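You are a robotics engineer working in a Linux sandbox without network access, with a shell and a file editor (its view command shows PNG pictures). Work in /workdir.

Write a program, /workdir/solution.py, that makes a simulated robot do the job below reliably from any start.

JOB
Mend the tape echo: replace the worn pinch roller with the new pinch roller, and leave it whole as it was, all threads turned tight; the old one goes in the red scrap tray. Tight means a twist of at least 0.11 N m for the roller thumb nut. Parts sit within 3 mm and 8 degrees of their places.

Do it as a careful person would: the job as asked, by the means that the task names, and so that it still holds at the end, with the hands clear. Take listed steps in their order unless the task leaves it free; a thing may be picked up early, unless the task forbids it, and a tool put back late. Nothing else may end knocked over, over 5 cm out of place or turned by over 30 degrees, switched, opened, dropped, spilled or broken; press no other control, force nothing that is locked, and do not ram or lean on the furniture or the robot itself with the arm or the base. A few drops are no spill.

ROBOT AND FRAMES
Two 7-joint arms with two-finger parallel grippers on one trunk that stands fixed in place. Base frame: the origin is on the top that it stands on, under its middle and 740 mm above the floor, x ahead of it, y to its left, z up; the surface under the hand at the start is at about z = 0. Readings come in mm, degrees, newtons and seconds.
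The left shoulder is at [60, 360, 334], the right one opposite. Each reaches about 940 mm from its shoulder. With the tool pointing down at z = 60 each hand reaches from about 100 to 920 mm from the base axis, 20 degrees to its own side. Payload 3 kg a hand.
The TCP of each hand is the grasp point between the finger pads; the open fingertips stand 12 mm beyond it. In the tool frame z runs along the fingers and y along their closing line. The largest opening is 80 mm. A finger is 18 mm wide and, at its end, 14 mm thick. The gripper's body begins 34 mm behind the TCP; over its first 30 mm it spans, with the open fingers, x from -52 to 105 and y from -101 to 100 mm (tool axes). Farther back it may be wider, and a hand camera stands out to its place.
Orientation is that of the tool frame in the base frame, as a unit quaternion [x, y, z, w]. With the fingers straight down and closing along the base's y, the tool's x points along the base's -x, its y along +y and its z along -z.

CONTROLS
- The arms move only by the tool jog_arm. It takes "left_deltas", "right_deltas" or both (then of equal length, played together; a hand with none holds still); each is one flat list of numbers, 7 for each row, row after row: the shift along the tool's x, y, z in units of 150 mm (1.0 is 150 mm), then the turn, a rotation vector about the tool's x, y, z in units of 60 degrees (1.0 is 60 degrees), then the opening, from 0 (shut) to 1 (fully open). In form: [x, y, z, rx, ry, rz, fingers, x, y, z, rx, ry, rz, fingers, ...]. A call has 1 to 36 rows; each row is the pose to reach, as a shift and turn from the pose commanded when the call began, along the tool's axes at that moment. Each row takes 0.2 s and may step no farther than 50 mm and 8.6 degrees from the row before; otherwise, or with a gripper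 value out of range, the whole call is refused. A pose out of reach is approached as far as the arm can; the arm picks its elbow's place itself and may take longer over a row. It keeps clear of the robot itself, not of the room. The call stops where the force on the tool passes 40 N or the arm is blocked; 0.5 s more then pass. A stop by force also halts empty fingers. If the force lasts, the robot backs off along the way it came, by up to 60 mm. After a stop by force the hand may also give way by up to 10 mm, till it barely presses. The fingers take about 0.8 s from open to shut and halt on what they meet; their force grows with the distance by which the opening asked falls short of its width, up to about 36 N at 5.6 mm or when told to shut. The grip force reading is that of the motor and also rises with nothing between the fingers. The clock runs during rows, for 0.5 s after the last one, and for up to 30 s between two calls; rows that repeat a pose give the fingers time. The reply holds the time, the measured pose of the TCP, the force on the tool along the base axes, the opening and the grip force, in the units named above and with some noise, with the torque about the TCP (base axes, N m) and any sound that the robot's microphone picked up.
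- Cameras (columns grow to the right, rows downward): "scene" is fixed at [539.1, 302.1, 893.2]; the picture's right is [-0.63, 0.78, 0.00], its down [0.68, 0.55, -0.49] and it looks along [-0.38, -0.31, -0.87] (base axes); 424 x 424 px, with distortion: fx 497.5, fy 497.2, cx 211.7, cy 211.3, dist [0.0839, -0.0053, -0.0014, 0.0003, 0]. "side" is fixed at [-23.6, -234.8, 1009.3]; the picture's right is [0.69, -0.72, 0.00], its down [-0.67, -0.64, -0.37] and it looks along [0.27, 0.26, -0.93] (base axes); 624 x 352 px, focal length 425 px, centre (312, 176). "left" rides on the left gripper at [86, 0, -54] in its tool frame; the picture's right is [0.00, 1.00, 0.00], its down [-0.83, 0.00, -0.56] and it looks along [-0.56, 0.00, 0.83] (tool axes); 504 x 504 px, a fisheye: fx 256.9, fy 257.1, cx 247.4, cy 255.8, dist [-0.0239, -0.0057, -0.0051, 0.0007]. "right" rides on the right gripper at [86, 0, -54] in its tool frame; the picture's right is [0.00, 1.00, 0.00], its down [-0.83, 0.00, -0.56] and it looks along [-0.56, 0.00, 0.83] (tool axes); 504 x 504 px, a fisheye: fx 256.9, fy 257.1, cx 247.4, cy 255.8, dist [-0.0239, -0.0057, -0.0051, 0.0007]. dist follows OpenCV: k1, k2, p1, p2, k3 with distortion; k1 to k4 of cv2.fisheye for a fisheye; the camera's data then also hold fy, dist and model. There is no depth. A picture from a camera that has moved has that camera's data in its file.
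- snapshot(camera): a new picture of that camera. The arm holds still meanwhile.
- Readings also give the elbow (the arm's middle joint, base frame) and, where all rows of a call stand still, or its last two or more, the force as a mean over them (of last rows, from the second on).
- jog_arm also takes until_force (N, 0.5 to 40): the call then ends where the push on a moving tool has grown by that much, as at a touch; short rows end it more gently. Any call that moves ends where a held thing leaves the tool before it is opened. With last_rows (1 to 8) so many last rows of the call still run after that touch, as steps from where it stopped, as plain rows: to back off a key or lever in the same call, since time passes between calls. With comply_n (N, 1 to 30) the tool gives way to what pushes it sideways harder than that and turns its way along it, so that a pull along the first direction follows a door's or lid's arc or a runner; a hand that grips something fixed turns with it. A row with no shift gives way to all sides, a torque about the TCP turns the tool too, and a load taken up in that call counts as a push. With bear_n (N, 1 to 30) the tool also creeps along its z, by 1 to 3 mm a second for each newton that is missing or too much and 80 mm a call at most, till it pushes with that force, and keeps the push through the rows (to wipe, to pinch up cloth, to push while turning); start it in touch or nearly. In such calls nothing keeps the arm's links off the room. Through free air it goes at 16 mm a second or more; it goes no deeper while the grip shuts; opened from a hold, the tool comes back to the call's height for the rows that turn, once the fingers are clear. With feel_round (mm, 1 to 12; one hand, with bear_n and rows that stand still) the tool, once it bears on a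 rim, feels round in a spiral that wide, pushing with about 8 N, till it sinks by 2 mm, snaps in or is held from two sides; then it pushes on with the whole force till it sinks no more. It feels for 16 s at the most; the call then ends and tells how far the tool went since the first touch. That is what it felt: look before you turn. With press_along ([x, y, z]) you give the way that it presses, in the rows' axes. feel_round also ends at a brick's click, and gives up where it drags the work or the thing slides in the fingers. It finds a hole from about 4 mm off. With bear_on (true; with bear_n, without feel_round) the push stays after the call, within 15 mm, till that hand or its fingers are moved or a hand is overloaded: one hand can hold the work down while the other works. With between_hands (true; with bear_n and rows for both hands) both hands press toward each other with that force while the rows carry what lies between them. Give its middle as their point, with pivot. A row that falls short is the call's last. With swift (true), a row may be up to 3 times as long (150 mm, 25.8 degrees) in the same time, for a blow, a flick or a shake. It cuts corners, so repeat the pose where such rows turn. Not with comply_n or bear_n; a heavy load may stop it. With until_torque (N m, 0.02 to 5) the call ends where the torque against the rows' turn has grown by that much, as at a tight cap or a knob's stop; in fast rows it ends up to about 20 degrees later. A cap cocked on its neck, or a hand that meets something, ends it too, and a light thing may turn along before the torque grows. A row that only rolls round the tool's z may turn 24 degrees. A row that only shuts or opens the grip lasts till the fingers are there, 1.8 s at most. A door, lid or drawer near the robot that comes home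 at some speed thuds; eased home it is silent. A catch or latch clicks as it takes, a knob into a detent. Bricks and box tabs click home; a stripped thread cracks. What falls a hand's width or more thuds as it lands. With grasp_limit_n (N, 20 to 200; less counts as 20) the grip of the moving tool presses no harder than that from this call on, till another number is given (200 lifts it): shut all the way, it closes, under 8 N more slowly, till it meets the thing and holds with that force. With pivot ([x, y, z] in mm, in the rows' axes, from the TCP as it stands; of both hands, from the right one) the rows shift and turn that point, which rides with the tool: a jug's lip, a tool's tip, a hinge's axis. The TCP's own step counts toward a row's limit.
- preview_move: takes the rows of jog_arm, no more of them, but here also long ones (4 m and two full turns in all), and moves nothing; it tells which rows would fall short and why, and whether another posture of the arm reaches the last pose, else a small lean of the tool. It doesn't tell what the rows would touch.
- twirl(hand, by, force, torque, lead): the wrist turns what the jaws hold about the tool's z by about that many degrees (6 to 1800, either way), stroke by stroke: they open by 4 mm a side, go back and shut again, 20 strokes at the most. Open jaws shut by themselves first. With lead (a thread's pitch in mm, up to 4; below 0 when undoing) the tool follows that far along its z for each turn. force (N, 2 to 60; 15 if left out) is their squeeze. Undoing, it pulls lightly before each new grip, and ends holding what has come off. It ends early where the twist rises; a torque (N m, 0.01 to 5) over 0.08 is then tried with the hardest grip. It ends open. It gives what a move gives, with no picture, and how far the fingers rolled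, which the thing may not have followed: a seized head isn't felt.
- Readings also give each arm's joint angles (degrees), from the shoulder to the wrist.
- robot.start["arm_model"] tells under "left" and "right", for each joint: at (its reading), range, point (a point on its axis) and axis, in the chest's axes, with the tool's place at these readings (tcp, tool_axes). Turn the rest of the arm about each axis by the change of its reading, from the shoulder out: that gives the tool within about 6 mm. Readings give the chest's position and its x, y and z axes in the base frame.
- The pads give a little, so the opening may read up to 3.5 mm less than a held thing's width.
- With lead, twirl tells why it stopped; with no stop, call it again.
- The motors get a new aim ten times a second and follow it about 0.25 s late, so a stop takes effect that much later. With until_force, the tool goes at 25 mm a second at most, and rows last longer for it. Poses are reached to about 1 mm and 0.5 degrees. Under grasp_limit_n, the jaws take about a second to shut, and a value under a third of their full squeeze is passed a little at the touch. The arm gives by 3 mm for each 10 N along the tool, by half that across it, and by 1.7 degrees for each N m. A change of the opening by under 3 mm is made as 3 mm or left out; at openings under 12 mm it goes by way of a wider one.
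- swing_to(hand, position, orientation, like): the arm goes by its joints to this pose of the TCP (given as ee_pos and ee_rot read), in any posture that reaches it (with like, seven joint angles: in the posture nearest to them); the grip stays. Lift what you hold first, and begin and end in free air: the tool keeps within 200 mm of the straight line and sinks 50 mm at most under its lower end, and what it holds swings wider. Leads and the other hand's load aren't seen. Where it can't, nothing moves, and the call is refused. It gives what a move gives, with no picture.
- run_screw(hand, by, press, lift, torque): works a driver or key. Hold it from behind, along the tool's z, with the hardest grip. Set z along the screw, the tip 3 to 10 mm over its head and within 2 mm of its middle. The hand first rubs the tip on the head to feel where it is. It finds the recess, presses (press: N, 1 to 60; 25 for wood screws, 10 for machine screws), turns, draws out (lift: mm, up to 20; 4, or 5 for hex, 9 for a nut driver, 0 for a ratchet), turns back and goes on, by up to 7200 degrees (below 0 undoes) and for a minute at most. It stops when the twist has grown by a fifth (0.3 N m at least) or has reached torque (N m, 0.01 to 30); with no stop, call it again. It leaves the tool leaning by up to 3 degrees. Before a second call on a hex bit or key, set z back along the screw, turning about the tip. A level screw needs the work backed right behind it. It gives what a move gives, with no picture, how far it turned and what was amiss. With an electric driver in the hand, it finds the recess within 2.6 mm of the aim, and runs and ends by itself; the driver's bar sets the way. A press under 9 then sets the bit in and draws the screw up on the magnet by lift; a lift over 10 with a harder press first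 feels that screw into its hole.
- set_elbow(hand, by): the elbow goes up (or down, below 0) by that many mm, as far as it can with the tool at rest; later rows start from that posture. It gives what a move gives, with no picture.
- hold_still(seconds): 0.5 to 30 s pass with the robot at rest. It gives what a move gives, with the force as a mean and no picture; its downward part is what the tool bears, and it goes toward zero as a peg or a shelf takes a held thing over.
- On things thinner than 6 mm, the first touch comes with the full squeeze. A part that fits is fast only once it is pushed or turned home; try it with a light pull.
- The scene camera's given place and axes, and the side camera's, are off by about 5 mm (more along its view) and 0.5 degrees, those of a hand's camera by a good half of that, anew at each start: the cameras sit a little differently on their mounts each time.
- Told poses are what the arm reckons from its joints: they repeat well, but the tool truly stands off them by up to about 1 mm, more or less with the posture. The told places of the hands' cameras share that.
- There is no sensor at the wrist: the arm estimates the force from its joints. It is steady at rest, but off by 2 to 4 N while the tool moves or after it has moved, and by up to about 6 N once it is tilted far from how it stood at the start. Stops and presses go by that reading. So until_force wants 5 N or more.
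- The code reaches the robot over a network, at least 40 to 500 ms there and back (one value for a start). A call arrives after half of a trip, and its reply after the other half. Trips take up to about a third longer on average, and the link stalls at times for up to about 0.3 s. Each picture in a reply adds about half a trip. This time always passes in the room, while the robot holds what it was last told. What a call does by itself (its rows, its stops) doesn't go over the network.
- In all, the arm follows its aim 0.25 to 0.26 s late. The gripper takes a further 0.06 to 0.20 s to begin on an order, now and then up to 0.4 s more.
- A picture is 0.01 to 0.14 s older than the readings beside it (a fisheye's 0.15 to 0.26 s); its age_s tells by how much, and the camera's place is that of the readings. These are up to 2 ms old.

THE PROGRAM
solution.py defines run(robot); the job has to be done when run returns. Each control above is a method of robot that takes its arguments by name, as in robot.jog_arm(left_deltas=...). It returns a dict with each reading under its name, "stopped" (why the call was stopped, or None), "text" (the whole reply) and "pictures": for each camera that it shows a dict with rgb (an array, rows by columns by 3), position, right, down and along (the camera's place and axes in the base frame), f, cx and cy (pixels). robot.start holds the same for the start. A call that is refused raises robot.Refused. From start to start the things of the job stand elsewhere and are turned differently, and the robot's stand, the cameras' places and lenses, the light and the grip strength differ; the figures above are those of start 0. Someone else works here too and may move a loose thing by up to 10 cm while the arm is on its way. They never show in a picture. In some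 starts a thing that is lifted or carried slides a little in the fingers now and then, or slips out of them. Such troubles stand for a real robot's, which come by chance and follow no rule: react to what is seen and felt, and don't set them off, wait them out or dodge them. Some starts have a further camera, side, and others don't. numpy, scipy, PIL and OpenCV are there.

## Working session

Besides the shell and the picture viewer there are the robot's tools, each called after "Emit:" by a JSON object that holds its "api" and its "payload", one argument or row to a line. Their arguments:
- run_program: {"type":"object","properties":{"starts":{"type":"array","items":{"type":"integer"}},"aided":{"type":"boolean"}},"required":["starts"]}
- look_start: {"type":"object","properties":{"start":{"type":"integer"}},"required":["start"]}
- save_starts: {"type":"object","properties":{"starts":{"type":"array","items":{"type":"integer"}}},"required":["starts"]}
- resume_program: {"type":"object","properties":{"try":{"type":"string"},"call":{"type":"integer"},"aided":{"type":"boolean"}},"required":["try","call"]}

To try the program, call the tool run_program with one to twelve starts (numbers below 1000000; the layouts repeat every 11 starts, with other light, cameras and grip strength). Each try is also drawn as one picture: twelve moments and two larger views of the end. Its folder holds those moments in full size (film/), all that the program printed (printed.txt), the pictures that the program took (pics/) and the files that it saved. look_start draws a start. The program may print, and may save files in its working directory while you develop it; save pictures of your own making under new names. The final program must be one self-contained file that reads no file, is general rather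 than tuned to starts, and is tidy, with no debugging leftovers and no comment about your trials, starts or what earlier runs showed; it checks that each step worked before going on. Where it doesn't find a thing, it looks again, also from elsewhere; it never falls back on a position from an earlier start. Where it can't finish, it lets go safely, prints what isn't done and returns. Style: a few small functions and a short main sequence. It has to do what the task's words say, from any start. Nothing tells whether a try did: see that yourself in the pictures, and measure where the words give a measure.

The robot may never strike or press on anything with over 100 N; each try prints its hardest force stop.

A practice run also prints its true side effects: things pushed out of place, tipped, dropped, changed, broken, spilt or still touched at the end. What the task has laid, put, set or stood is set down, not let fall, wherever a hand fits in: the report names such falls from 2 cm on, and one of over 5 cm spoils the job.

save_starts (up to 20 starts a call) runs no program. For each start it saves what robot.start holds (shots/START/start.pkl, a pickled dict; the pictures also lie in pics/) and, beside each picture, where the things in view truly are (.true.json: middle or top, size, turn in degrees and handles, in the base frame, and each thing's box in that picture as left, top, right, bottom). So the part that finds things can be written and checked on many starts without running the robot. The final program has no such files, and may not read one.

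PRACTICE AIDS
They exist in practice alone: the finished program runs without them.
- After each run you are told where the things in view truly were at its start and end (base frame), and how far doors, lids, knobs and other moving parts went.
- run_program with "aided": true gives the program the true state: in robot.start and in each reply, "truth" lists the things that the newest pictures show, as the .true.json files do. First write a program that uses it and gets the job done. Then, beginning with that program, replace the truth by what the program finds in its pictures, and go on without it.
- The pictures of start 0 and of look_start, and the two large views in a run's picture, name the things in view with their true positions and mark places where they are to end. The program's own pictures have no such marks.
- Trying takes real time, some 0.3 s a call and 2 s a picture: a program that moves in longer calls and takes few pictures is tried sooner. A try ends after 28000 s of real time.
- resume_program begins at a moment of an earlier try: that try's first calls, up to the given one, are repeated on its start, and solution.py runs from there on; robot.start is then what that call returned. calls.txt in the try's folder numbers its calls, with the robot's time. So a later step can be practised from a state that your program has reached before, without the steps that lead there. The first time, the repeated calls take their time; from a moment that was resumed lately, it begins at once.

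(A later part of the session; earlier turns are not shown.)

```bash
cd /workdir; wc -l src/*; cat src/[a-d]_*.py
```

```text
   72 src/a_head.py
   86 src/b_things.py
   73 src/c_sight.py
  140 src/d_arm.py
   82 src/e_bench.py
  143 src/f_find.py
  137 src/g_plan.py
  177 src/h_job.py
   78 src/y_dev.py
  988 total
"""Replace the pinch roller of a tape echo.

Lengths are in mm and angles in degrees, in the base frame. A hand's pose is
[x, y, z, yaw, pitch]. A thing's place is [x, y, z, yaw, lean about x, lean about y],
where z is its foot's height before it leans about its middle.
The machine's origin lies under the roller's spindle, with x toward its back.
"""
from collections import namedtuple
from contextlib import suppress
from functools import partial

import cv2
import numpy as np
from scipy.ndimage import maximum_filter1d
from scipy.spatial.transform import Rotation

DECK, COVER, SPINDLE_TOP, TRAY_FLOOR = 62, 72, 110, 4
LEAD, TIGHT = 1.0, 0.16
TRAVEL, PLAY = 145, 14
REST_POSTURE = [0, -42, 0, 112, 0, 110, 0]
UP = np.array([0, 0, 1.0])


class Trouble(Exception):
    """A step did not work."""


def wrapped(angle, period=360):
    return (angle + period / 2) % period - period / 2


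def apart(a, b):
    return np.hypot(a[..., 0] - b[..., 0], a[..., 1] - b[..., 1])


def excess(amount):
    return np.maximum(0, amount) ** 2


def lattice(*values):
    return np.stack(np.meshgrid(*values, indexing="ij"), -1).reshape(-1, len(values)).astype(float)


def in_batches(function, rows):
    return np.concatenate([function(batch) for batch in np.array_split(rows, len(rows) // 2000 + 1)])


def raised(pose, z):
    return np.array([*pose[:2], z, *pose[3:]])


def tool_axes(pose):
    """The fingers point down, leaning toward the heading yaw by pitch; the camera trails."""
    return Rotation.from_euler("ZY", pose[..., 3:] * [1, -1] + [0, 180], degrees=True)


def attitude(place):
    lean = Rotation.from_rotvec(place[..., [4, 5, 5]] * [1, 1, 0], degrees=True)
    return lean * Rotation.from_rotvec(place[..., 3:4] * UP, degrees=True)


def leaning(place):
    return np.hypot(place[..., 4], place[..., 5])


def beside(place, x, y, z):
    """The place at x, y in the frame of an upright thing, at the height z."""
    return np.array([*(place[:2] + attitude(place).apply([x, y, 0])[:2]), z, place[3], 0, 0])


def middle(thing, place):
    return place[..., :3] + thing.height / 2 * UP


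# ---------------------------------------------------------------- the things

# red over green, green over blue, and lightness against the surroundings
GREEN, RED, BRASS, RUST = (-0.65, 0.62, 0), (0.95, 0.1, 0), (0.33, 0.88, 0.1), (0.52, 0.76, 0)
BLACK, STEEL, WHITE = (0.05, 0.05, -0.25), (0.05, 0.25, 0.1), (0.08, 0.25, 0.2)


class Thing:
    """Boxes (x0, x1, y0, y1, top) that it fills, and a sketch of its edges. A part also has a
    width in the fingers, the TCP's height over its foot, and its foot's height on the machine."""

    def __init__(self, name, boxes, sketch=(), width=0, grip=0, seat=0, round=False):
        self.name, self.boxes, self.sketch = name, np.array(boxes), np.array([row for rows in sketch for row in rows])
        self.width, self.grip, self.seat, self.round = width, grip, seat, round
        self.height, self.size = self.boxes[:, 4].max(), 1.5 * np.abs(self.boxes[:, :4]).max()


def polyline(*corners):
    return np.vstack([np.linspace(a, b, 7, endpoint=False) for a, b in zip(corners, corners[1:])] + [corners[-1]])


def oblong(x0, x1, y0, y1):
    return polyline((x0, y0, 0), (x1, y0, 0), (x1, y1, 0), (x0, y1, 0), (x0, y0, 0))


def circle(radius, count=24):
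    angles = np.linspace(0, 2 * np.pi, count + 1)
    return radius / np.cos(np.pi / count) * np.c_[np.cos(angles), np.sin(angles), 0 * angles]


def strokes(line, colour, face, wall=0):
    """For each piece of an edge: its ends, a spot farther in, the normals of its two faces, the spot's colour."""
    a, b = line[:-1], line[1:]
    spots = 0.36 * (a + b) + 0.28 * a.mean(axis=0)
    return np.stack(np.broadcast_arrays(a, b, spots, wall * np.cross(b - a, UP), face, colour), axis=1)


def prism(outline, foot, top, colour):
    return np.vstack([strokes(outline + z * UP, colour, up * UP, top - foot) for z, up in {foot: -1, top: 1}.items()])


def hood_sketch(x, y, top):
    """The knob shows no clear edges: only the colour in their middles tells the roof from the open foot."""
    corners = np.array([(x, y, 0), (-x, y, 0), (-x, -y, 0), (x, -y, 0)])
    walls = [strokes(polyline(a, b, b + top * UP, a + top * UP, a), GREEN, a + b) for a, b in zip(corners, np.roll(corners, 1, 0))]
    foot, roof = (strokes(oblong(-x, x, -y, y) + z * UP, GREEN, up * UP) for z, up in ((0, -1), (top, 1)))
    knob = strokes(circle(10.5, 30) + 75 * UP, BLACK, UP)
    foot[:, 2], knob[:, 1], knob[:, 2] = 0, knob[:, 0], 70 * UP
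    return [*walls, foot, roof, knob]


def disc(name, radius, height, colour, hubs, **handling):
    """A disc is sketched as seen from x, with the two flanks of its wall."""
    flanks = np.vstack([strokes(polyline((0, y, 0), (0, y, height)), colour, (1, 0, 0)) for y in (-radius, radius)])
    flanks[:, 2] = flanks[:, 2] * [0, 0.6, 1] + [0.8 * radius, 0, 0]
    rings = [strokes(line + z * UP, tone, up * UP) for z, up in ((0, -1), (height, 1))
             for line, tone in [(circle(3.3, 8), BLACK)] + [(circle(hub, 12), BRASS) for hub in hubs]]
    sketch = [prism(circle(radius), 0, height, colour), flanks, *rings]
    return Thing(name, [(*0.9 * radius * np.array([-1, 1, -1, 1]), height)], sketch, round=True, **handling)


NUT = disc("thumb nut", 13, 12, STEEL, [], width=24, grip=13.5, seat=101)
WASHER = disc("washer", 14, 8, WHITE, [], width=26, grip=14, seat=92)
WORN = disc("worn roller", 18.5, 16, RUST, [9], width=37, grip=14, seat=76)
NEW = disc("new roller", 18.5, 16, BLACK, [9], width=37, grip=14, seat=76)
HOOD = Thing("hood", [(-38, 38, -46, 46, 61), (-10, 10, -10, 10, 76)], hood_sketch(37, 45, 59), width=22, grip=75, seat=DECK)
MACHINE = Thing("tape echo",
                [(-65, 121, -73, 202, DECK), (59, 107, -14, 184, COVER), (-27, 39, -42, 42, 68), (0, 17, 66, 180, 80),
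                 (33, 39, 57, 63, 80), (33, 39, 183, 189, 80), (22, 28, -3, 3, 95),
                 (-6, 6, -6, 6, NEW.seat), (-3, 3, -3, 3, SPINDLE_TOP)],
                [prism(oblong(-65, 121, -73, 202), DECK, DECK, STEEL), prism(oblong(-59, 115, -67, 196), DECK, DECK, STEEL),
                 prism(oblong(59, 106.5, -14, 183.5), DECK, COVER, RUST), prism(oblong(-26.5, 39, -41.5, 41.5), DECK, 68, STEEL)])
KNOBS = Thing("front knobs", [(-80, -60, 35, 155, 45)])
TRAY = Thing("tray", [(-51, 51, -51, 51, TRAY_FLOOR), (50, 55, -55, 55, 35), (-55, -50, -55, 55, 35),
                      (-55, 55, 50, 55, 35), (-55, 55, -55, -50, 35)],
             [prism(oblong(-55, 55, -55, 55), 0, 34, RED), prism(oblong(-51, 51, -51, 51), 34, TRAY_FLOOR, RED)])
LEAFLET = Thing("leaflet", [(0.73 * (top - 30), 210, -212, 212, top) for top in range(30, 271, 30)],
                [strokes(polyline((193, -210, 265), (0, -210, 0), (0, 0, 0), (0, 210, 0), (193, 210, 265)), WHITE, UP)])
PAD = polyline((-8.5, 41.4, -9.8), (-8.5, 49, -9.8), (-8.5, 49, 4.3), (10.3, 49, 4.3), (10.3, 41.4, 4.3))
PADS = Thing("open finger pads", [(0, 0, 0, 0, 0)], [strokes(PAD * [1, side, 1], BLACK, (-1, 0, 0)) for side in (1, -1)])
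TRUNK = Thing("trunk", [(-120, 64, -25, 25, 107), (-45, 45, -45, 45, 50), (-80, 20, -22, 22, 900)])
ARM_BASE = Thing("arm base", [(-100, 75, -100, 100, 80), (-70, 70, -70, 70, 420)])
CLUTTER = Thing("piece of something else", [(-15, 15, -15, 15, 100)])
ON_COVER = {NUT: 15, WASHER: 75, WORN: 145, NEW: 145}


# ---------------------------------------------------------------- seeing

def blur(image, sigma):
    return cv2.GaussianBlur(image, (0, 0), sigma)


class View:
    """A hand camera's picture as maps of edge direction and of colour, both freed of the lighting."""

    def __init__(self, picture, shift):
        self.lens, self.eye = picture, picture["position"] + shift
        self.axes = np.array([picture["right"], picture["down"], picture["along"]])
        rgb = blur(picture["rgb"].astype(np.float32), 1)
        dx, dy = cv2.Sobel(rgb, -1, 1, 0), cv2.Sobel(rgb, -1, 0, 1)
        xx, yy, xy = (dx * dx).sum(axis=2), (dy * dy).sum(axis=2), (dx * dy).sum(axis=2)
        usual = cv2.dilate(xx + yy, np.ones((3, 3))) + 3 * np.median((xx + yy)[100:400, 100:400])
        self.edges = np.dstack([(xx - yy) / usual, 2 * xy / usual])
        white_gripper = np.median(rgb[460:490, 200:300], axis=(0, 1))
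        levels = np.log(rgb * white_gripper.mean() / white_gripper + 4)
        tint, light = -np.diff(levels, axis=2), levels.mean(axis=2)
        self.colours = np.dstack([tint / np.sqrt((tint ** 2).sum(axis=2, keepdims=True) + 0.1),
                                  0.3 * np.tanh(2 * (light - blur(light, 20)))])

    def pixels(self, points):
        x, y, z = np.moveaxis(np.float32((points - self.eye) @ self.axes.T), -1, 0)
        lens, r = self.lens, np.hypot(x, y) + 1e-6
        angle = np.arctan2(r, z)
        scale = angle * np.polyval(np.float32([*lens["dist"][::-1], 1]), angle ** 2) / r
        return np.float32(np.stack([lens["f"] * x * scale + lens["cx"], lens["fy"] * y * scale + lens["cy"]], -1))

    def colours_at(self, points):
        return cv2.remap(self.colours, self.pixels(points), None, cv2.INTER_LINEAR, borderValue=(9, 9, 9))

    def shows_table(self, points):
        """Whether each point has the table's tint, which is the commonest one."""
        some = self.colours_at(lattice(range(40, 540, 20), range(-550, 540, 20), [0])[None])[0]
        table = some[(apart(some[:, None], some) < 0.12).sum(axis=1).argmax()]
        return apart(self.colours_at(points), table) < 0.25

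    def likeness(self, thing, places, sigma):
        """For each place, how well the edges and colours of the thing would fit the picture."""
        turn, middles = attitude(places), middle(thing, places)
        if thing.round:
            x, y, _ = turn.inv().apply(self.eye - middles).T
            turn = turn * Rotation.from_rotvec(np.arctan2(y, x)[:, None] * UP)
        axes, eyes = turn.as_matrix(), turn.inv().apply(self.eye - middles)
        points = thing.sketch[:, :3] - thing.height / 2 * UP
        wall, face = (eyes @ thing.sketch[:, k].T > np.sum(points[:, 0] * thing.sketch[:, k], axis=1) for k in (3, 4))
        a, b, spots = (points[:, k] @ axes.transpose(0, 2, 1) + middles[:, None] for k in range(3))
        a, b = self.pixels(a), self.pixels(b)
        edges = cv2.remap(blur(self.edges, sigma), (a + b) / 2, None, cv2.INTER_LINEAR) * np.hypot(1, sigma / 1.2)
        x, y = np.moveaxis(b - a, -1, 0)
        length = np.hypot(x, y) + 1e-6
        cos, sin, weights = (y * y - x * x) / length ** 2, -2 * x * y / length ** 2, (wall | face) * np.minimum(length, 4) + 1e-9
        weights *= 1.01 - sum(term * np.average(term, 1, weights, keepdims=True) for term in (cos, sin))
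        alike = np.exp(-((self.colours_at(spots) - thing.sketch[:, 5]) ** 2).sum(axis=2) / 0.2)
        return np.average(edges[..., 0] * cos + edges[..., 1] * sin, 1, weights) + 0.5 * np.average(alike, 1, face + 1e-9)


def match(views, thing, seeds, spread, doubt=lambda places: 0, agreeing=2):
    """Climb from ever fewer of the seeds to the score and place that some of the views agree on most."""
    def scores(sigma, places):
        return np.sort([view.likeness(thing, places, sigma) for view in views], axis=0)[-agreeing:].mean(axis=0) - doubt(places)

    best, found, chance = seeds, in_batches(partial(scores, 2), seeds), np.random.default_rng(0)
    for step, sigma in enumerate((2, 2, 1, 1, 1, 0.5, 0.5, 0.5, 0.5, 0.5)):
        best = best[np.argsort(-found)[:max(16, len(seeds) // (200 * 2 ** step))]]
        tries = np.concatenate([[best], best + 0.73 ** step * chance.normal(size=(40, *best.shape)) * spread])
        each = in_batches(partial(scores, sigma), tries.reshape(-1, 6)).reshape(len(tries), -1)
        found, best = each.max(axis=0), tries[each.argmax(axis=0), np.arange(len(best))]
    return found.max(), best[found.argmax()]


# ---------------------------------------------------------------- the arms

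def filled(way, step, turn):
    """The poses after the first, with more between them so that no step is too long."""
    poses = []
    for a, b in zip(way, way[1:]):
        count = max(1, np.linalg.norm((b - a)[:3]) / step, np.linalg.norm((b - a)[3:]) / turn)
        poses += list(np.linspace(a, b, int(np.ceil(count)) + 1)[1:])
    return poses


class Arm:
    def __init__(self, robot, side):
        model = robot.start["arm_model"][side]
        self.robot, self.side, self.reply = robot, side, robot.start
        self.shoulder = np.add(robot.start["chest position"], model["point"][0])
        self.roll_sign = -np.sign(np.dot(model["axis"][6], model["tool_axes"][2]))
        self.roll_range = model["range"][6]
        self.opening, self.resting, self.heard, self.camera_shift = 80, False, "", np.zeros(3)
        self.take_reading()

    def read(self, name):
        return np.asarray(self.reply[f"{self.side}_{name}"], float)

    def bearing(self, place):
        return np.degrees(np.arctan2(place[1] - self.shoulder[1], place[0] - self.shoulder[0]))

    def take_reading(self):
        """Go on from the measured pose; the wrist joint tells the yaw's whole turns."""
        place, self.axes = self.read("ee_pos"), Rotation.from_quat(self.read("ee_rot"))
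        x, y, _ = self.axes.as_matrix().T
        about = self.bearing(place) + self.roll_sign * self.read("joint angles")[6]
        yaw = about + wrapped(np.degrees(np.arctan2(-y[0], y[1])) - about)
        self.pose = np.array([*place, yaw, -np.degrees(np.arcsin(x[2]))])

    def rows(self, poses):
        rows, last = [], np.zeros(3)
        for pose in poses:
            turn = (self.axes.inv() * tool_axes(pose)).as_rotvec(degrees=True)
            if np.linalg.norm(turn - last) > 180:
                turn *= 1 - 360 / np.linalg.norm(turn)
            shift, last = self.axes.inv().apply(pose[:3] - self.pose[:3]), turn
            rows += [*shift / 150, *turn / 60, self.opening / 80]
        return {f"{self.side}_deltas": [float(v) for v in rows]}

    def call(self, control, **arguments):
        self.reply = getattr(self.robot, control)(**arguments)
        self.resting = False
        self.heard += str(self.reply.get("heard", ""))
        self.take_reading()
        return self.reply["stopped"] or ""

    def follow(self, way, step=25, **options):
        """Move through the poses; False if the hand was stopped or fell short."""
        poses = filled([self.pose, *way], step, 7.5)
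        for i in range(0, len(poses), 22):
            batch = poses[i:i + 22]
            stopped = self.call("jog_arm", **self.rows(batch), **options)
            if stopped or np.linalg.norm(self.pose[:3] - batch[-1][:3]) > 5:
                return False
            self.pose = (self.pose + batch[-1]) / 2
            self.axes = Rotation.concatenate([self.axes, tool_axes(batch[-1])]).mean()
        return True

    def lower(self, pose, step=2.5, force=12):
        """Feel the way to a pose; False if the hand met something. An early stop may be false."""
        for _ in range(2):
            if self.follow([pose], step, until_force=force):
                return True
            if "changed by" not in (self.reply["stopped"] or "") or self.pose[2] < pose[2] + 8:
                break
        return False

    def press(self, force, **options):
        """Bear down, then ease off: under load the hand would spring on as it opens."""
        self.call("jog_arm", **self.rows([self.pose] * 8), bear_n=force, **options)
        if self.read("finger_force") > 10:
            self.call("jog_arm", **self.rows([self.pose] * 10), bear_n=2, comply_n=3)

    def grip(self, opening):
        self.opening = opening
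        self.follow([self.pose, self.pose])

    def holds(self, part):
        least = 0.7 if part is HOOD else part.width - 4
        return self.opening == 0 and self.read("finger_force") > 10 and least < self.read("opening") < part.width + 2.5

    def can_follow(self, way):
        poses = filled([self.pose, *way], 30, 10)
        poses = poses[::-(len(poses) // 36 + 1)][::-1]
        return "short" not in self.robot.preview_move(**self.rows(poses))["text"]

    def strain(self, poses):
        """0 for an easy pose, growing toward the ends of the reach and the wrist's roll."""
        along = tool_axes(poses).apply(UP)
        wrist = poses[:, :3] - 207 * along - self.shoulder
        depth = np.sum(wrist * along, axis=1)
        span = np.hypot(np.linalg.norm(wrist - depth[:, None] * along, axis=1) - 88, depth)
        roll = self.roll_sign * (poses[:, 3] - self.bearing(poses[0]))
        spare = np.minimum(roll - self.roll_range[0], self.roll_range[1] - roll)
        return excess((330 - span) / 80) + excess((span - 630) / 65) + excess((40 - spare) / 25)

    def across(self, start, goal):
        """Closely spaced poses from start to goal, bent round the arm's own base."""
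        poses = np.array([start, *filled([start, goal], 20, 7)])
        offset = poses[:, :2] - self.shoulder[:2]
        radius = np.linalg.norm(offset, axis=1)
        least = np.linspace(min(radius[0], 340), min(radius[-1], 340), len(poses))
        poses[:, :2] += offset * np.maximum(0, least / radius - 1)[:, None]
        return poses

    def lift_elbow(self):
        """The elbow wanders sideways over many moves, toward the walls and the trunk."""
        with suppress(self.robot.Refused):
            self.call("set_elbow", hand=self.side, by=300)

    def rest(self):
        """Stand high in front of the own shoulder, out of the other arm's way."""
        home = np.array([340, 1.08 * self.shoulder[1], 620, 0, 0])
        for share in 0, 0.3, 0.3, 0.5, 0.5, 0.5:
            if self.resting:
                return
            self.follow([raised(self.pose, max(self.pose[2], 340))])
            if share:
                self.follow([self.pose + share * (raised(home, 400) - self.pose)])
            with suppress(self.robot.Refused):
                self.call("swing_to", hand=self.side, position=home[:3].tolist(), orientation=[0, 1, 0, 0], like=REST_POSTURE)
                self.resting = True

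    def look(self):
        return View(self.robot.snapshot(camera=self.side)["pictures"][self.side], self.axes.apply(self.camera_shift))

    def calibrate(self):
        """At rest, learn from the open fingers in its picture how the camera sits on its mount."""
        tcp = np.array([*self.pose[:4], 0, 0])
        seeds = tcp + lattice(*[np.arange(-9, 10, 1.5)] * 3, [0], [0], [0])
        _, seen = match([self.look()], PADS, seeds, [1.5, 1.5, 1.5, 0, 0, 0])
        self.camera_shift = self.axes.inv().apply((tcp - seen)[:3])
```

```bash
cd /workdir; cat src/[e-f]_*.py
```

```text
# ---------------------------------------------------------------- what is known of the table

class Bench:
    def __init__(self, robot):
        self.robot, self.arms = robot, [Arm(robot, "left"), Arm(robot, "right")]
        self.places, self.misses = {}, []
        self.fixtures = [(TRUNK, np.zeros(6))] + [(ARM_BASE, np.r_[arm.shoulder[:2], 0, 0, 0, 0]) for arm in self.arms]

    def gaps(self, points, but):
        """For each box near the points: the height of its top, and how far beside it each point lies."""
        low, high = points.reshape(-1, 3).min(axis=0), points.reshape(-1, 3).max(axis=0)
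        for thing, place in [*self.places.items(), (KNOBS, self.places[MACHINE]), *self.fixtures]:
            if thing not in but and apart(place, np.clip(place[:3], low, high)) < thing.size + 30:
                local = (points - place[:3]) @ attitude(beside(place, 0, 0, 0)).as_matrix()
                foot = place[2] + thing.size / 3 * (leaning(place) > 8)
                for x0, x1, y0, y1, top in thing.boxes:
                    yield foot + top, apart(local, np.clip(local[..., :2], (x0, y0), (x1, y1)))

    def clearance(self, points, but=(), floor=0):
        """How far each point is from all that stands higher than the floor."""
        room = np.full(points.shape[:-1], 999.0)
        for top, gap in self.gaps(points, but):
            if top > floor + 1:
                room = np.minimum(room, np.hypot(gap, np.maximum(0, points[..., 2] - top)))
        return room

    def heights(self, points, but, margin=0, limit=99):
        """How high the things stand within a margin round each point."""
        heights = np.zeros(points.shape[:-1])
        for top, gap in self.gaps(points, but):
            if top < limit:
                heights[(gap <= margin) & (heights < top)] = top
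        return heights

    def seat(self, part):
        return beside(self.places[MACHINE], 6 if part is HOOD else 0, 0, part.seat)

    def on_cover(self, part):
        return beside(self.places[MACHINE], 83, ON_COVER[part], COVER)

    def on_spindle(self, place):
        return apart(place, self.places[MACHINE]) < 14 and place[2] > DECK - 5

    def make_way_for(self, arm):
        for other in self.arms:
            if other is not arm:
                other.rest()


def hand_points(poses, opening, held=None):
    """For each pose, points on the fingers, the body, its two attachments, the wrist and the load."""
    pad = opening / 2
    load = [] if held is None else [held.width / 2] if held.round else [20, 40, 60]
    points = np.vstack([
        lattice([-9, -3, 3, 9], np.outer([-1, 1], pad + np.array([1, 7, 14])).ravel(), [11]),
        lattice([-9, 9], [-pad - 14, pad + 14], [0]),
        lattice([-10, 10], [-pad - 21, pad + 21], [-15]), lattice([-11, 11], [-pad - 28, pad + 28], [-25]),
        lattice([-22, 22], np.linspace(-101, 101, 13), [-34, -50, -70, -110]),
        lattice([-52], [-16, 0, 16], [-42, -54, -66, -80]), lattice([-37], [-16, 16], [-42]),
        lattice([50, 70, 88, 105], [-14, 14], [-49, -64, -78]),
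        *[circle(radius, 16) + z * UP for radius, z in [(48, -110), (62, -170), (62, -240)]],
        *[circle(radius, 16) + held.grip * UP for radius in load]])
    return points @ tool_axes(poses).as_matrix().transpose(0, 2, 1) + poses[:, None, :3]


def way_between(bench, arm, start, goal, held=None):
    """Poses from over the start to over the goal: high when empty, low with a load."""
    poses = arm.across(start, goal)
    points = hand_points(poses, arm.opening, held)
    needed = poses[:, 2] + (bench.heights(points, [held], PLAY, limit=300) + PLAY - points[..., 2]).max(axis=1)
    poses[:, 2] = np.maximum(maximum_filter1d(needed, 3), held.grip + 24 if held else np.maximum(poses[:, 2], TRAVEL))
    poses[0, 2] = max(poses[0, 2], start[2])
    return list(poses)


def travel(bench, arm, goal, held=None):
    """Go over everything in the way, to stand over the goal."""
    bench.make_way_for(arm)
    way = way_between(bench, arm, arm.pose, goal, held)
    return arm.follow(way[:1], step=15) and arm.follow(way[1:])


# ---------------------------------------------------------------- finding things

def views_over_table(bench):
    left, right = bench.arms
    for arm, x, y in (left, 390, 300), (left, 390, 0), (right, 390, -300), (right, 260, -60), (right, 460, -520), (left, 280, 130):
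        bench.make_way_for(arm)
        if arm.follow([raised(arm.pose, max(arm.pose[2], 400)), np.array([x, y, 400, 0, -20])], step=40):
            yield arm.look()


def views_round(bench, place):
    """Views of a place from as many sides as the arms can reach, and then of the whole table."""
    for arm in sorted(bench.arms, key=lambda arm: arm.resting):
        frame = np.array([*place[:3], arm.bearing(place), 0, 0])
        bench.make_way_for(arm)
        for x, y in (60, 70), (60, -70), (150, 0), (-60, 0):
            pose = np.array([*beside(frame, x, y, 200)[:4], -20])
            if arm.can_follow(way_between(bench, arm, arm.pose, pose)) and travel(bench, arm, pose):
                yield arm.look()
    yield from views_over_table(bench)


def recognise(thing, views, further, best_guess):
    """Take further views until the best guess is convincing; with more views, a weaker one will do."""
    while True:
        if len(views) > 2:
            score, place = best_guess()
            if score > max((0.82 if thing.width else 0.68) - 0.04 * len(views), 0.42):
                return place
        views.append(next(further, None))
        if views[-1] is None:
            raise Trouble(f"the {thing.name} is nowhere to be seen")


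def dropped(bench, thing, places):
    """The heights at which the places would come to rest on what is under them. Things roll in below the knobs."""
    points = (thing.sketch[::4, 0] - thing.height / 2 * UP) @ attitude(places).as_matrix().transpose(0, 2, 1)
    under = bench.heights(places[:, None, :3] + points, [thing, KNOBS], limit=SPINDLE_TOP)
    return (under - points[..., 2]).max(axis=1) - thing.height / 2


def all_over(step, z, yaws):
    return lattice(range(40, 700, step), range(-700, 700, step), [z], yaws, [0], [0])


def strewn(bench, thing, about, reach, leans, count):
    """Random places round about, where the thing would rest leaning by one of the angles."""
    chance = np.random.default_rng(0)
    places = about * [1, 1, 0, 1, 0, 0] + chance.normal(size=(count, 6)) * [reach, reach, 0, 10 if thing is MACHINE else 90, 0, 0]
    axes = np.radians(places[:, 3] + 90 * chance.integers(4, size=count))
    places[:, 4:] = chance.choice(leans, (count, 1)) * np.c_[np.cos(axes), np.sin(axes)]
    places[:, 2] = in_batches(partial(dropped, bench, thing), places) if thing.width else 0
    return places


def doubts(bench, part, places):
    """What speaks against each place of a part. A disc sits squarely on the spindle, and much looks like the nut."""
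    middles, leaflet, off = middle(part, places), bench.places[LEAFLET], apart(places, bench.places[MACHINE])
    x, y, _ = attitude(leaflet).inv().apply(middles - leaflet[:3]).T
    printed = (x > 0) & (abs(y) < 215)
    far = np.clip(apart(places, bench.places[part]) - 100, 0, 200) / 1500
    unsupported = np.maximum(0, abs(places[:, 2] - dropped(bench, part, places)) - 3) / 40
    missed = sum(cost * (apart(places, pose) < 12) for cost, pose in bench.misses)
    mistaken = 0.12 * (part is NUT) * (1 + (off < 14))
    askew = (off < 14) * ((leaning(places) > 8) + np.maximum(0, off - 1.5) / 14)
    taken = sum(np.linalg.norm(middles - middle(other, at), axis=1) < 9
                for other, at in bench.places.items() if other.round and other is not part)
    return printed + far + unsupported + missed + mistaken + part.round * (askew + taken)


def best_guess(bench, views, thing):
    """The likeliest place round the last known one, or after many views anywhere;
    then the way of lying there that suits all views best."""
    about, reach, doubt = bench.places[thing], 30 * len(views), partial(doubts, bench, thing)
    if not thing.width:
        return match(views, thing, strewn(bench, thing, about, reach, [0], 30000), [4, 4, 0, 2, 0, 0])
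    leans = [0, 15, 30, 60, 90] if thing.round else [0, 15, 90, 150]
    level, free = [2, 2, 0, 4, 0, 0], [2, 2, 2, 4, 5, 5]
    seeds = strewn(bench, thing, about, reach, [0, 0, *leans], 60000)
    _, near = match(views, thing, np.vstack([seeds, all_over(5, 0, [0])]) if len(views) > 6 else seeds, free, doubt)
    guesses = [match(views, thing, strewn(bench, thing, near, 8, [lean], 3000), free if lean else level, doubt, len(views))
               for lean in leans]
    _, place = max(guesses, key=lambda guess: guess[0] - 0.06 * (leaning(guess[1]) > 0))
    return match(views, thing, place[None], np.zeros(6), doubt)


def search(bench, lost):
    """Look from several sides for a thing that has gone astray, maybe along with the machine under it."""
    views, further = [], views_round(bench, bench.places[lost])
    for thing in [MACHINE, lost] if bench.heights(bench.places[lost][None, :3], [lost])[0] >= DECK else [lost]:
        place, yaw = recognise(thing, views, further, lambda: best_guess(bench, views, thing)), bench.places[thing][3]
        bench.places[thing] = np.r_[place[:3], yaw + wrapped(place[3] - yaw, 180), place[4:]]


def find(bench, arm, thing):
    """See where exactly a thing is, from where the hand stands; search if it isn't there.
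    The farther from its known place it seems to be, the more convincing the sight must be."""
    known, span = bench.places[thing], range(-12, 13, 2)
    turn, lean = 0 if thing.round else 1.5, 3 if leaning(known) else 0
    seeds = known + lattice(span, span, [0], turn * np.arange(-4, 5, 2) if turn else [0], [0], [0])
    score, place = match([arm.look()], thing, seeds, [1.5, 1.5, 0, turn, lean, lean])
    if score > max(0.42, 0.34 + apart(place, known) / 50):
        bench.places[thing] = place
    else:
        search(bench, thing)
    return bench.places[thing]


def covered(views, points):
    return ~np.any([view.shows_table(points) for view in views], axis=0)


def clutter(bench, views):
    """Places on a grid where the table is covered, though no known thing stands there."""
    grid = lattice(np.arange(-10, 740, 10), np.arange(-800, 790, 10), [0]).reshape(75, -1, 3)
    unknown = blur(np.float32(covered(views, grid) & (bench.clearance(grid) > 30)), 1)
    return [np.r_[point, 0, 0, 0] for point in grid[1::3, 1::3][unknown[1::3, 1::3] > 0.3]]


def survey(bench):
    """Find all that matters from high above. The hood shows where the machine is.
    Unlike the core of a roll of tape, the new roller has bare table round it."""
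    for arm in bench.arms:
        arm.rest()
        arm.calibrate()
    from_rest, further = [arm.look() for arm in bench.arms], views_over_table(bench)
    near = [next(further) for _ in range(3)]

    def locate(thing, views, seeds, doubt=lambda places: 0):
        bench.places[thing] = recognise(thing, views, further, lambda: match(views, thing, seeds, [4, 4, 0, 3, 0, 0], doubt))

    def enclosed(places):
        return 0.4 * covered(near, places[:, None, :3] + circle(25, 12)).mean(axis=1)

    locate(HOOD, near, all_over(12, DECK, range(-90, 90, 15)))
    locate(MACHINE, near, np.array([beside(bench.places[HOOD] + [0, 0, 0, turn, 0, 0], -6, 0, 0) for turn in (0, 180)]))
    locate(TRAY, near, all_over(12, 0, range(0, 90, 15)))
    locate(LEAFLET, near, all_over(12, 0, range(-90, 91, 6)))
    locate(NEW, near + from_rest, all_over(5, 0, [0]), enclosed)
    bench.places.update({part: bench.seat(part) for part in (HOOD, NUT, WASHER, WORN)})
    bench.fixtures += [(CLUTTER, place) for place in clutter(bench, near)]
```

```bash
cd /workdir; cat src/[g-h]_*.py; cat src/y_dev.py; cat mk.sh
```

```text
# ---------------------------------------------------------------- choosing a hand and its way

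Leg = namedtuple("Leg", "cost arm take give goal")
YAWS, TOO_AWKWARD = np.arange(-300, 301, 4.0), 7


def overturned(part, place):
    return part is HOOD and leaning(place) > 120


def grip_point(part, place, pitch):
    """Where the TCP goes to hold a part; with slanting fingers it stays a little higher.
    The hood is held by its knob, or by an upright wall if it lies on that."""
    x, y, z = attitude(place).as_matrix().T
    offset = z * (part.grip - part.height / 2)
    if part.round:
        offset = abs(offset) * UP
    elif overturned(part, place):
        offset = (36 * x if abs(x[2]) < abs(y[2]) else 44 * y) - 30 * z
    cos, sin = np.cos(np.radians(pitch)), abs(np.sin(np.radians(pitch)))
    return middle(part, place) + offset + (12 * (cos - 1) + 10 * sin) * UP


def holding_poses(bench, arm, part, place, yaws, pitch):
    """The poses that hold the part at a place, and how awkward each is."""
    poses = lattice(*grip_point(part, place, pitch)[:, None], yaws, [pitch])
    room = bench.clearance(hand_points(poses, part.width + PLAY), [part], place[2]).min(axis=1)
    tried = sum((apart(place, pose) < 12) & (abs(wrapped(yaws - pose[3], 180)) < 15) for _, pose in bench.misses)
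    return poses, arm.strain(poses) + excess((20 - room) / 17) + 4 * (room < 1.5) + abs(pitch) / 70 + 1.5 * tried


def legs(bench, arm, part, place, goal):
    """Ways for a hand to bring the part to the goal. One that leans is swung as upright as may be."""
    axis, tipped = attitude(place).apply(UP), leaning(place) > 8
    plumb = bench.on_spindle(place) or bench.on_spindle(goal)
    pitches = range(-45, 31, 15) if tipped else [0] if plumb else range(-45, 16, 15)
    keep_turn = part is HOOD and not tipped
    turn = wrapped(goal[3] - place[3]) if keep_turn else 0
    turning = abs(YAWS[:, None] - YAWS) / (0.01 if keep_turn else 500)
    ends = [(holding_poses(bench, arm, part, place, YAWS, pitch), holding_poses(bench, arm, part, goal, YAWS + turn, pitch))
            for pitch in pitches]
    for i, j in np.ndindex(len(ends), len(ends)) if tipped else zip(range(len(ends)), range(len(ends))):
        (takes, taking), (gives, giving) = ends[i][0], ends[j][1]
        in_hand = tool_axes(takes).inv().apply(axis)
        lean = np.degrees(np.arccos(np.clip(tool_axes(gives[0]).apply(in_hand)[:, 2], -1, 1)))
        rim_in_way = overturned(part, place) * (in_hand[:, 2] < 0.65)
        taking = taking + (in_hand[:, 1] / (0.3 if part.round else 0.1)) ** 2 + 9 * rim_in_way + abs(YAWS - arm.pose[3]) / 3000
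        costs = (taking + np.interp(lean, [0, 30, 60, 90, 110, 180], [0, 0.3, 2, 2, 3, 9]))[:, None] + giving + turning
        for some in np.array_split(np.arange(len(YAWS)), 20):
            t, g = some[costs[some].min(axis=1).argmin()], some[costs[:, some].min(axis=0).argmin()]
            for t, g in {(t, costs[t].argmin()), (costs[:, g].argmin(), g)}:
                yield Leg(costs[t, g], arm, takes[t], gives[g], goal)


def hanging(part, place, take, give):
    """How far under the TCP the part reaches, once it is swung from one pose of the hand to the other."""
    points = attitude(place).apply(part.sketch[:, 0] - part.height / 2 * UP) + middle(part, place) - take[:3]
    return -(tool_axes(give) * tool_axes(take).inv()).apply(points)[:, 2].min()


def settled(part, place, leg):
    """How the part will come to rest after a leg: on its foot or on its side."""
    axis = (tool_axes(leg.give) * tool_axes(leg.take).inv() * attitude(place)).apply(UP)
    if axis[2] > 0.55:
        return leg.goal
    lean = 90 * np.cross(UP, axis)[:2] / np.hypot(*axis[:2])
    return np.array([*leg.goal[:2], leg.goal[2] + (part.width - part.height) / 2, 0, *lean])


def hood_stands(bench):
    """Bare spots of the table near the hood but away from the other work, with a cost each."""
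    hood, spots = bench.places[HOOD], lattice(range(100, 640, 15), range(-700, 700, 15), [0])
    crowding = sum(excess((150 - apart(spots, bench.places[other])) / 30) for other in (NEW, TRAY))
    crowding += sum(excess((260 - apart(spots, arm.shoulder)) / 70) for arm in bench.arms)
    costs = apart(spots, hood) / 300 + crowding + excess((200 - spots[:, 0]) / 100) + 99 * (bench.clearance(spots, [HOOD]) < 80)
    for _ in range(8):
        best = costs.argmin()
        yield costs[best], np.r_[spots[best], hood[3], 0, 0]
        costs[apart(spots, spots[best]) < 60] = 99


def goals_for(bench, part, aim):
    """Where the part may go next, with a cost each. The cover also serves to right a part, or to change hands."""
    place = bench.places[part]
    if part is HOOD:
        if aim == "aside" or place[2] > 2 or leaning(place) > 8:
            return hood_stands(bench)
        return [(0, bench.seat(HOOD))] + [(cost + 4, stand) for cost, stand in hood_stands(bench)]
    cover = bench.on_cover(part)
    if aim == "aside" or leaning(place) > 8:
        return [(0, cover)]
    goal = bench.seat(part) if aim == "seat" else raised(bench.places[TRAY], TRAY_FLOOR)
    if apart(place, cover) < 15:
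        return [(0, goal)]
    return [(0, goal), (0.5 + min(leg.cost for arm in bench.arms for leg in legs(bench, arm, part, cover, goal)), cover)]


def first_followable(bench, part, choices):
    """The first leg that its arm can really follow. An end that proves out of reach isn't tried again."""
    barred = set()
    for leg in choices:
        arm, taking, giving = leg.arm, (leg.arm, *leg.take), (leg.arm, *leg.give)
        if taking not in barred and giving not in barred:
            bench.make_way_for(arm)
            arm.opening = part.width + PLAY
            there = [*way_between(bench, arm, arm.pose, leg.take), leg.take]
            if arm.can_follow([*there, *way_between(bench, arm, leg.take, leg.give, part), leg.give]):
                return leg
            barred.add(giving if arm.can_follow(there) else taking)
    return None


def next_leg(bench, part, aim):
    """An easy leg toward the aim from where the arms stand, or else the easiest one from their rest."""
    place = bench.places[part]
    choices = sorted((leg._replace(cost=leg.cost + cost + 0.2 * arm.resting) for cost, goal in goals_for(bench, part, aim)
                      for arm in bench.arms for leg in legs(bench, arm, part, place, goal)), key=lambda leg: leg.cost)
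    for limit in min(choices[0].cost + 1, TOO_AWKWARD), TOO_AWKWARD:
        leg = first_followable(bench, part, [leg for leg in choices if leg.cost < limit])
        if leg:
            return leg
        for arm in bench.arms:
            arm.rest()
    raise Trouble(f"no hand can move the {part.name}")


def arrived(bench, part, aim):
    place = bench.places[part]
    if part is HOOD and aim == "aside":
        goal, near = raised(place, 0), 1
    elif aim == "tray":
        goal, near = raised(bench.places[TRAY], TRAY_FLOOR), 35
    else:
        goal, near = (bench.seat(part), 6) if aim == "seat" else (bench.on_cover(part), 15)
    return apart(place, goal) < near and abs(place[2] - goal[2]) < 2 and leaning(place) < 8


# ---------------------------------------------------------------- handling the parts

def above(pose, part):
    """The pose drawn back along the fingers till they are clear of the part."""
    along = tool_axes(pose).apply(UP)
    return pose + np.r_[along / along[2] * (part.height - part.grip + 28), 0, 0]


def touch_down(arm):
    """If anything is in the fingers, lower it onto whatever is below."""
    loaded = arm.opening == 0 and arm.read("opening") > 0.7 and arm.read("finger_force") > 10
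    if loaded:
        arm.lower(raised(arm.pose, 10), step=1.5, force=6)
    return loaded


def let_go(arm, part):
    arm.grip(part.width + PLAY)
    arm.follow([above(arm.pose, part)], step=10)
    arm.lift_elbow()


def reach(bench, arm, part, pose):
    """Stand just over the pose of a grip."""
    over = above(pose, part)
    near = apart(arm.pose, over) < 12 and np.abs(arm.pose - over)[3:].max() < 3
    return (near or travel(bench, arm, over)) and arm.lower(over)


def take(bench, part, leg):
    """Look closely and grip the part; False if the grip has to be planned anew."""
    arm, expected = leg.arm, bench.places[part]
    if reach(bench, arm, part, leg.take):
        place = find(bench, arm, part)
        if np.abs(place - expected)[:3].max() > 7:
            return False
        pose = np.r_[grip_point(part, place, leg.take[4]), leg.take[3:]]
        highest = pose[2] + part.height - part.grip + 9 + part.width / 2 * np.sin(np.radians(leaning(place)))
        if reach(bench, arm, part, pose) and (arm.lower(pose) or arm.pose[2] < highest):
            arm.grip(0)
    if arm.holds(part):
        bench.misses = []
        return True
    bench.misses.append((0.05 if arm.opening else 0.15, np.r_[bench.places[part][:3], leg.take[3]]))
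    let_go(arm, part)
    search(bench, part)
    return False


def aimed(bench, arm, part, leg):
    """Look at what the part is to go into or onto, and move the pose of giving it along with that."""
    if leg.goal[2] not in (part.seat, TRAY_FLOOR):
        return leg.give
    base = TRAY if leg.goal[2] == TRAY_FLOOR else MACHINE
    before, after = bench.places[base], find(bench, arm, base)
    x, y, _ = attitude(before).inv().apply(leg.give[:3] - before[:3])
    return np.r_[beside(after, x, y, leg.give[2])[:3], leg.give[3] + wrapped(after[3] - before[3], 90), leg.give[4]]


def set_down(arm, part, pose):
    """Lower the part till it rests on something; True if that is at about the height of the pose."""
    rests = not arm.lower(raised(pose, pose[2] - 9), step=1.5, force=6)
    return rests and arm.holds(part) and arm.pose[2] < pose[2] + 9


def slide_on(arm, part, pose):
    """Lower the part onto the spindle; if it stops short of its seat, feel for the bore."""
    set_down(arm, part, pose)
    if arm.holds(part) and arm.pose[2] > pose[2] + 3:
        arm.press(6, feel_round=4)
    return arm.holds(part) and arm.pose[2] < pose[2] + 7 and apart(arm.pose, pose) < 7


def snap_on(arm, part, pose):
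    """Press the hood home over its plate till it clicks, trying it a little turned if need be."""
    for turn in (0, 2.5, -2.5):
        arm.heard = ""
        set_down(arm, part, pose + [0, 0, 0, turn, 0])
        for force in 15, 30:
            if arm.holds(part) and "snap" not in arm.heard:
                arm.press(force, comply_n=3)
        if "snap" in arm.heard or not arm.holds(part):
            break
        arm.follow([raised(pose, pose[2] + 14)], step=8)
    return "snap" in arm.heard and arm.holds(part)


def unscrew(arm):
    if not any("come off" in arm.call("twirl", hand=arm.side, by=-1800, lead=-LEAD, force=30) for _ in range(6)):
        raise Trouble("the thumb nut does not come off")


def screw_tight(arm):
    """Run the nut down its whole thread, and try that it takes the torque without turning on.
    Between the turns the hand rises again, so that the fingertips stay off the washer."""
    rolled = []

    def tighten(by):
        stopped = arm.call("twirl", hand=arm.side, by=by, lead=LEAD, force=20, torque=TIGHT)
        rolled.append(abs(arm.reply["fingers rolled"]))
        arm.grip(NUT.width + PLAY)
        arm.follow([raised(arm.pose, max(arm.pose[2], NUT.seat + NUT.grip + 3))])
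        return "twist" in stopped

    return (any(tighten(1800) for _ in range(4)) and sum(rolled) > 4 * 360
            and any(tighten(40) and rolled[-1] < 4 for _ in range(4)))


def put(bench, part, leg):
    """Carry the held part to the leg's goal and fit it there; False if that fails."""
    arm = leg.arm
    if not (travel(bench, arm, leg.give, part) and arm.holds(part)):
        return False
    pose = aimed(bench, arm, part, leg)
    fit = set_down if not bench.on_spindle(leg.goal) else snap_on if part is HOOD else slide_on
    if not (travel(bench, arm, pose, part) and fit(arm, part, pose)):
        return False
    if part is NUT and fit is slide_on:
        if arm.pose[2] < pose[2] + 2:
            bench.places[NUT][4] = 180
            return False
        return screw_tight(arm)
    return True


def deliver(bench, part, leg):
    """Put the gripped part at the leg's goal, or failing that back, and see where it has got to."""
    arm, taken, place = leg.arm, leg.arm.pose, bench.places[part]
    if part is NUT and bench.on_spindle(place):
        unscrew(arm)
    give = raised(leg.give, leg.goal[2] + hanging(part, place, taken, leg.give))
    done = put(bench, part, leg._replace(give=give))
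    back = not done and arm.holds(part) and travel(bench, arm, taken, part) and set_down(arm, part, taken)
    if not (done or back):
        touch_down(arm)
    if not back:
        bench.places[part] = np.r_[arm.pose[:2], settled(part, place, leg)[2:]]
    let_go(arm, part)
    if (done or back) and (part.round or leaning(place) < 8):
        find(bench, arm, part)
    else:
        search(bench, part)
    return done


def bring(bench, part, aim):
    """Move a part until it has been put at its aim and is seen there, wherever it gets to meanwhile."""
    for _ in range(24):
        leg = next_leg(bench, part, aim)
        if take(bench, part, leg) and deliver(bench, part, leg) and arrived(bench, part, aim):
            return
    raise Trouble(f"the {part.name} does not get to its place")


def clear_hands(bench):
    """Set down whatever is still held, and go to rest."""
    for arm in bench.arms:
        if touch_down(arm):
            arm.grip(arm.read("opening") + PLAY)
        arm.rest()


def run(robot):
    bench = Bench(robot)
    steps = [("hood off", HOOD, "aside"), ("thumb nut off", NUT, "aside"), ("washer off", WASHER, "aside"),
             ("worn roller into the tray", WORN, "tray"), ("new roller on", NEW, "seat"),
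             ("washer on", WASHER, "seat"), ("thumb nut on and tight", NUT, "seat"), ("hood on", HOOD, "seat")]
    try:
        survey(bench)
        while steps:
            bring(bench, *steps[0][1:])
            steps.pop(0)
    except (Trouble, robot.Refused) as why:
        print(f"Stopped: {why}. Not done: {', '.join(step[0] for step in steps)}.")
    clear_hands(bench)


# ================================================================ dev harness
import time as _time, pickle as _pk, sys as _sys, traceback as _tb
np.set_printoptions(precision=1, suppress=True, linewidth=250)
_NAMES = {'green roller hood': 'hood', 'roller thumb nut': 'thumb nut', 'white roller washer': 'washer', 'worn pinch roller': 'worn roller', 'new pinch roller': 'new roller', 'red scrap tray inside': 'tray', 'tape echo': 'echo', 'tape echo leaflet': 'leaflet'}
def log(*a):
    with open('log.txt', 'a') as f: print(*a, file=f)
class _Spy:
    def __init__(s, robot):
        s._r, s.start, s.Refused, s.n, s.truth, s.seen = robot, robot.start, robot.Refused, 0, {}, {}
        s._note(robot.start)
    def _note(s, r):
        s.seen = {_NAMES.get(t['name'], t['name']): t for t in r.get('truth') or []}
        for k, t in s.seen.items():
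            o = s.truth.get(k)
            if o != t: log('      T', k, t.get('centre', t.get('top')), 'yaw', t.get('yaw'), 'tilt', t.get('tilt'), t.get('foot_top_z'))
            s.truth[k] = t
    def __getattr__(s, name):
        def call(**kw):
            who = [f.name for f in _tb.extract_stack()[:-1] if f.name not in ('<lambda>', '<module>', 'call', 'run', '_run', '_run_code', '_run_module_as_main', 'follow', 'bring', '<genexpr>', '<listcomp>', 'look', 'recognise', 'locate')][-4:]
            try: r = getattr(s._r, name)(**kw)
            except s.Refused as e:
                log('REFUSED', name, e); raise
            s.n += 1
            args = {k: (len(v) // 7 if k.endswith('deltas') else v) for k, v in kw.items()}
            if name == 'snapshot':
                p = dict(r['pictures'][kw['camera']]); p['png'] = cv2.imencode('.png', p.pop('rgb'))[1]
                side = kw['camera']
                _pk.dump(dict(pic=p, truth=r.get('truth'), who=who, side=side, last=s.__dict__.get('last_' + side), note=s.__dict__.get('note')), open('p%03d.pkl' % s.n, 'wb'))
                log(s.n, 'snap', side, '>'.join(who), s.__dict__.get('note', ''))
            elif name == 'preview_move':
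                log(s.n, 'preview', args, r['text'][:200].replace('\n', ' | ') if 'short' in r['text'] else 'ok')
            else:
                side = kw.get('hand') or ('left' if 'left_deltas' in kw else 'right')
                R = Rotation.from_quat(r[side + '_ee_rot']).as_matrix()
                s.__dict__['last_' + side] = {k[len(side) + 1:]: v for k, v in r.items() if k.startswith(side)}
                extra = {k: v for k, v in r.items() if 'rolled' in k or 'first touch' in k or 'heard' in k or 'sound' in k}
                log(s.n, 't%.0f' % r['time'], '>'.join(who), name[:5], side[0], {k: v for k, v in args.items() if k != 'hand'}, np.array(r[side + '_ee_pos']), 'y%.1f p%.1f' % (np.degrees(np.arctan2(-R[0, 1], R[1, 1])), -np.degrees(np.arcsin(R[2, 0]))),
                    'op', r[side + '_opening'], 'g', r[side + '_finger_force'], 'F', r[side + '_wrist_force'], 'q', np.round(r[side + '_joint angles']).astype(int), extra or '', (r['stopped'] or '')[:140])
            if 'truth' in r: s._note(r)
            return r
        return call
def _err(rb, thing, p):
    t = rb.truth.get({'tape echo': 'echo'}.get(thing.name, thing.name))
    if t is None: return ''
    if thing is TRAY: return 'err %s' % (np.r_[p[:2] - t['top'][:2], wrapped(p[3] - t['yaw'], 90)],)
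    q = np.r_[t['centre'], t['yaw'] + 90, 0, 0].astype(float)
    if thing is MACHINE: q = beside(q, -22, -65, 0)
    elif thing is LEAFLET: q = beside(q, -96, 0, 0)
    else: q[2] -= thing.height / 2
    e = (p - q)[:4]; e[3] = 0 if thing.round else wrapped(e[3])
    return 'err %s tilt %s%s' % (e, t['tilt'], '  <<<<' if np.abs(e[:3]).max() > 4 else '')
_match = match
def match(views, thing, seeds, *more):
    t = _time.process_time(); s, p = _match(views, thing, seeds, *more)
    log('      M', thing.name, len(views), 'views', len(seeds), 'score %.2f' % s, p, _err(_RB[0], thing, p) if _RB else '', '%.1fs' % (_time.process_time() - t))
    return s, p
_next_leg = next_leg
def next_leg(bench, part, aim):
    t = _time.process_time(); leg = _next_leg(bench, part, aim)
    log('   LEG', part.name, aim, leg.arm.side, 'cost %.2f' % leg.cost, leg.take, leg.give, leg.goal, '%.1fs' % (_time.process_time() - t))
    return leg
_find, _search = find, search
def find(bench, arm, thing):
    bench.robot.note = ('find', thing.name, bench.places[thing].copy(), bench.places[MACHINE].copy())
    return _find(bench, arm, thing)
def search(bench, thing):
    bench.robot.note = ('search', thing.name, bench.places[thing].copy(), bench.places[MACHINE].copy(), {t.name: p.copy() for t, p in bench.places.items()})
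    log('   SEARCH', thing.name, bench.places[thing])
    return _search(bench, thing)
_RB = []
_run = run
def run(robot):
    _RB.append(_Spy(robot))
    try: _run(_RB[0])
    except Exception:
        log(_tb.format_exc()); raise
#!/bin/bash
# usage: mk.sh dev|final [extra file]
cd /workdir
case $1 in
 dev) cat src/[a-h]_*.py src/y_dev.py $2 > solution.py;;
 final) cat src/[a-h]_*.py > solution.py;;
esac
python -m py_compile solution.py && wc -l solution.py
```

```bash
cd /workdir; cp -r src src_030; ./mk.sh dev
```

```text
988 solution.py
```

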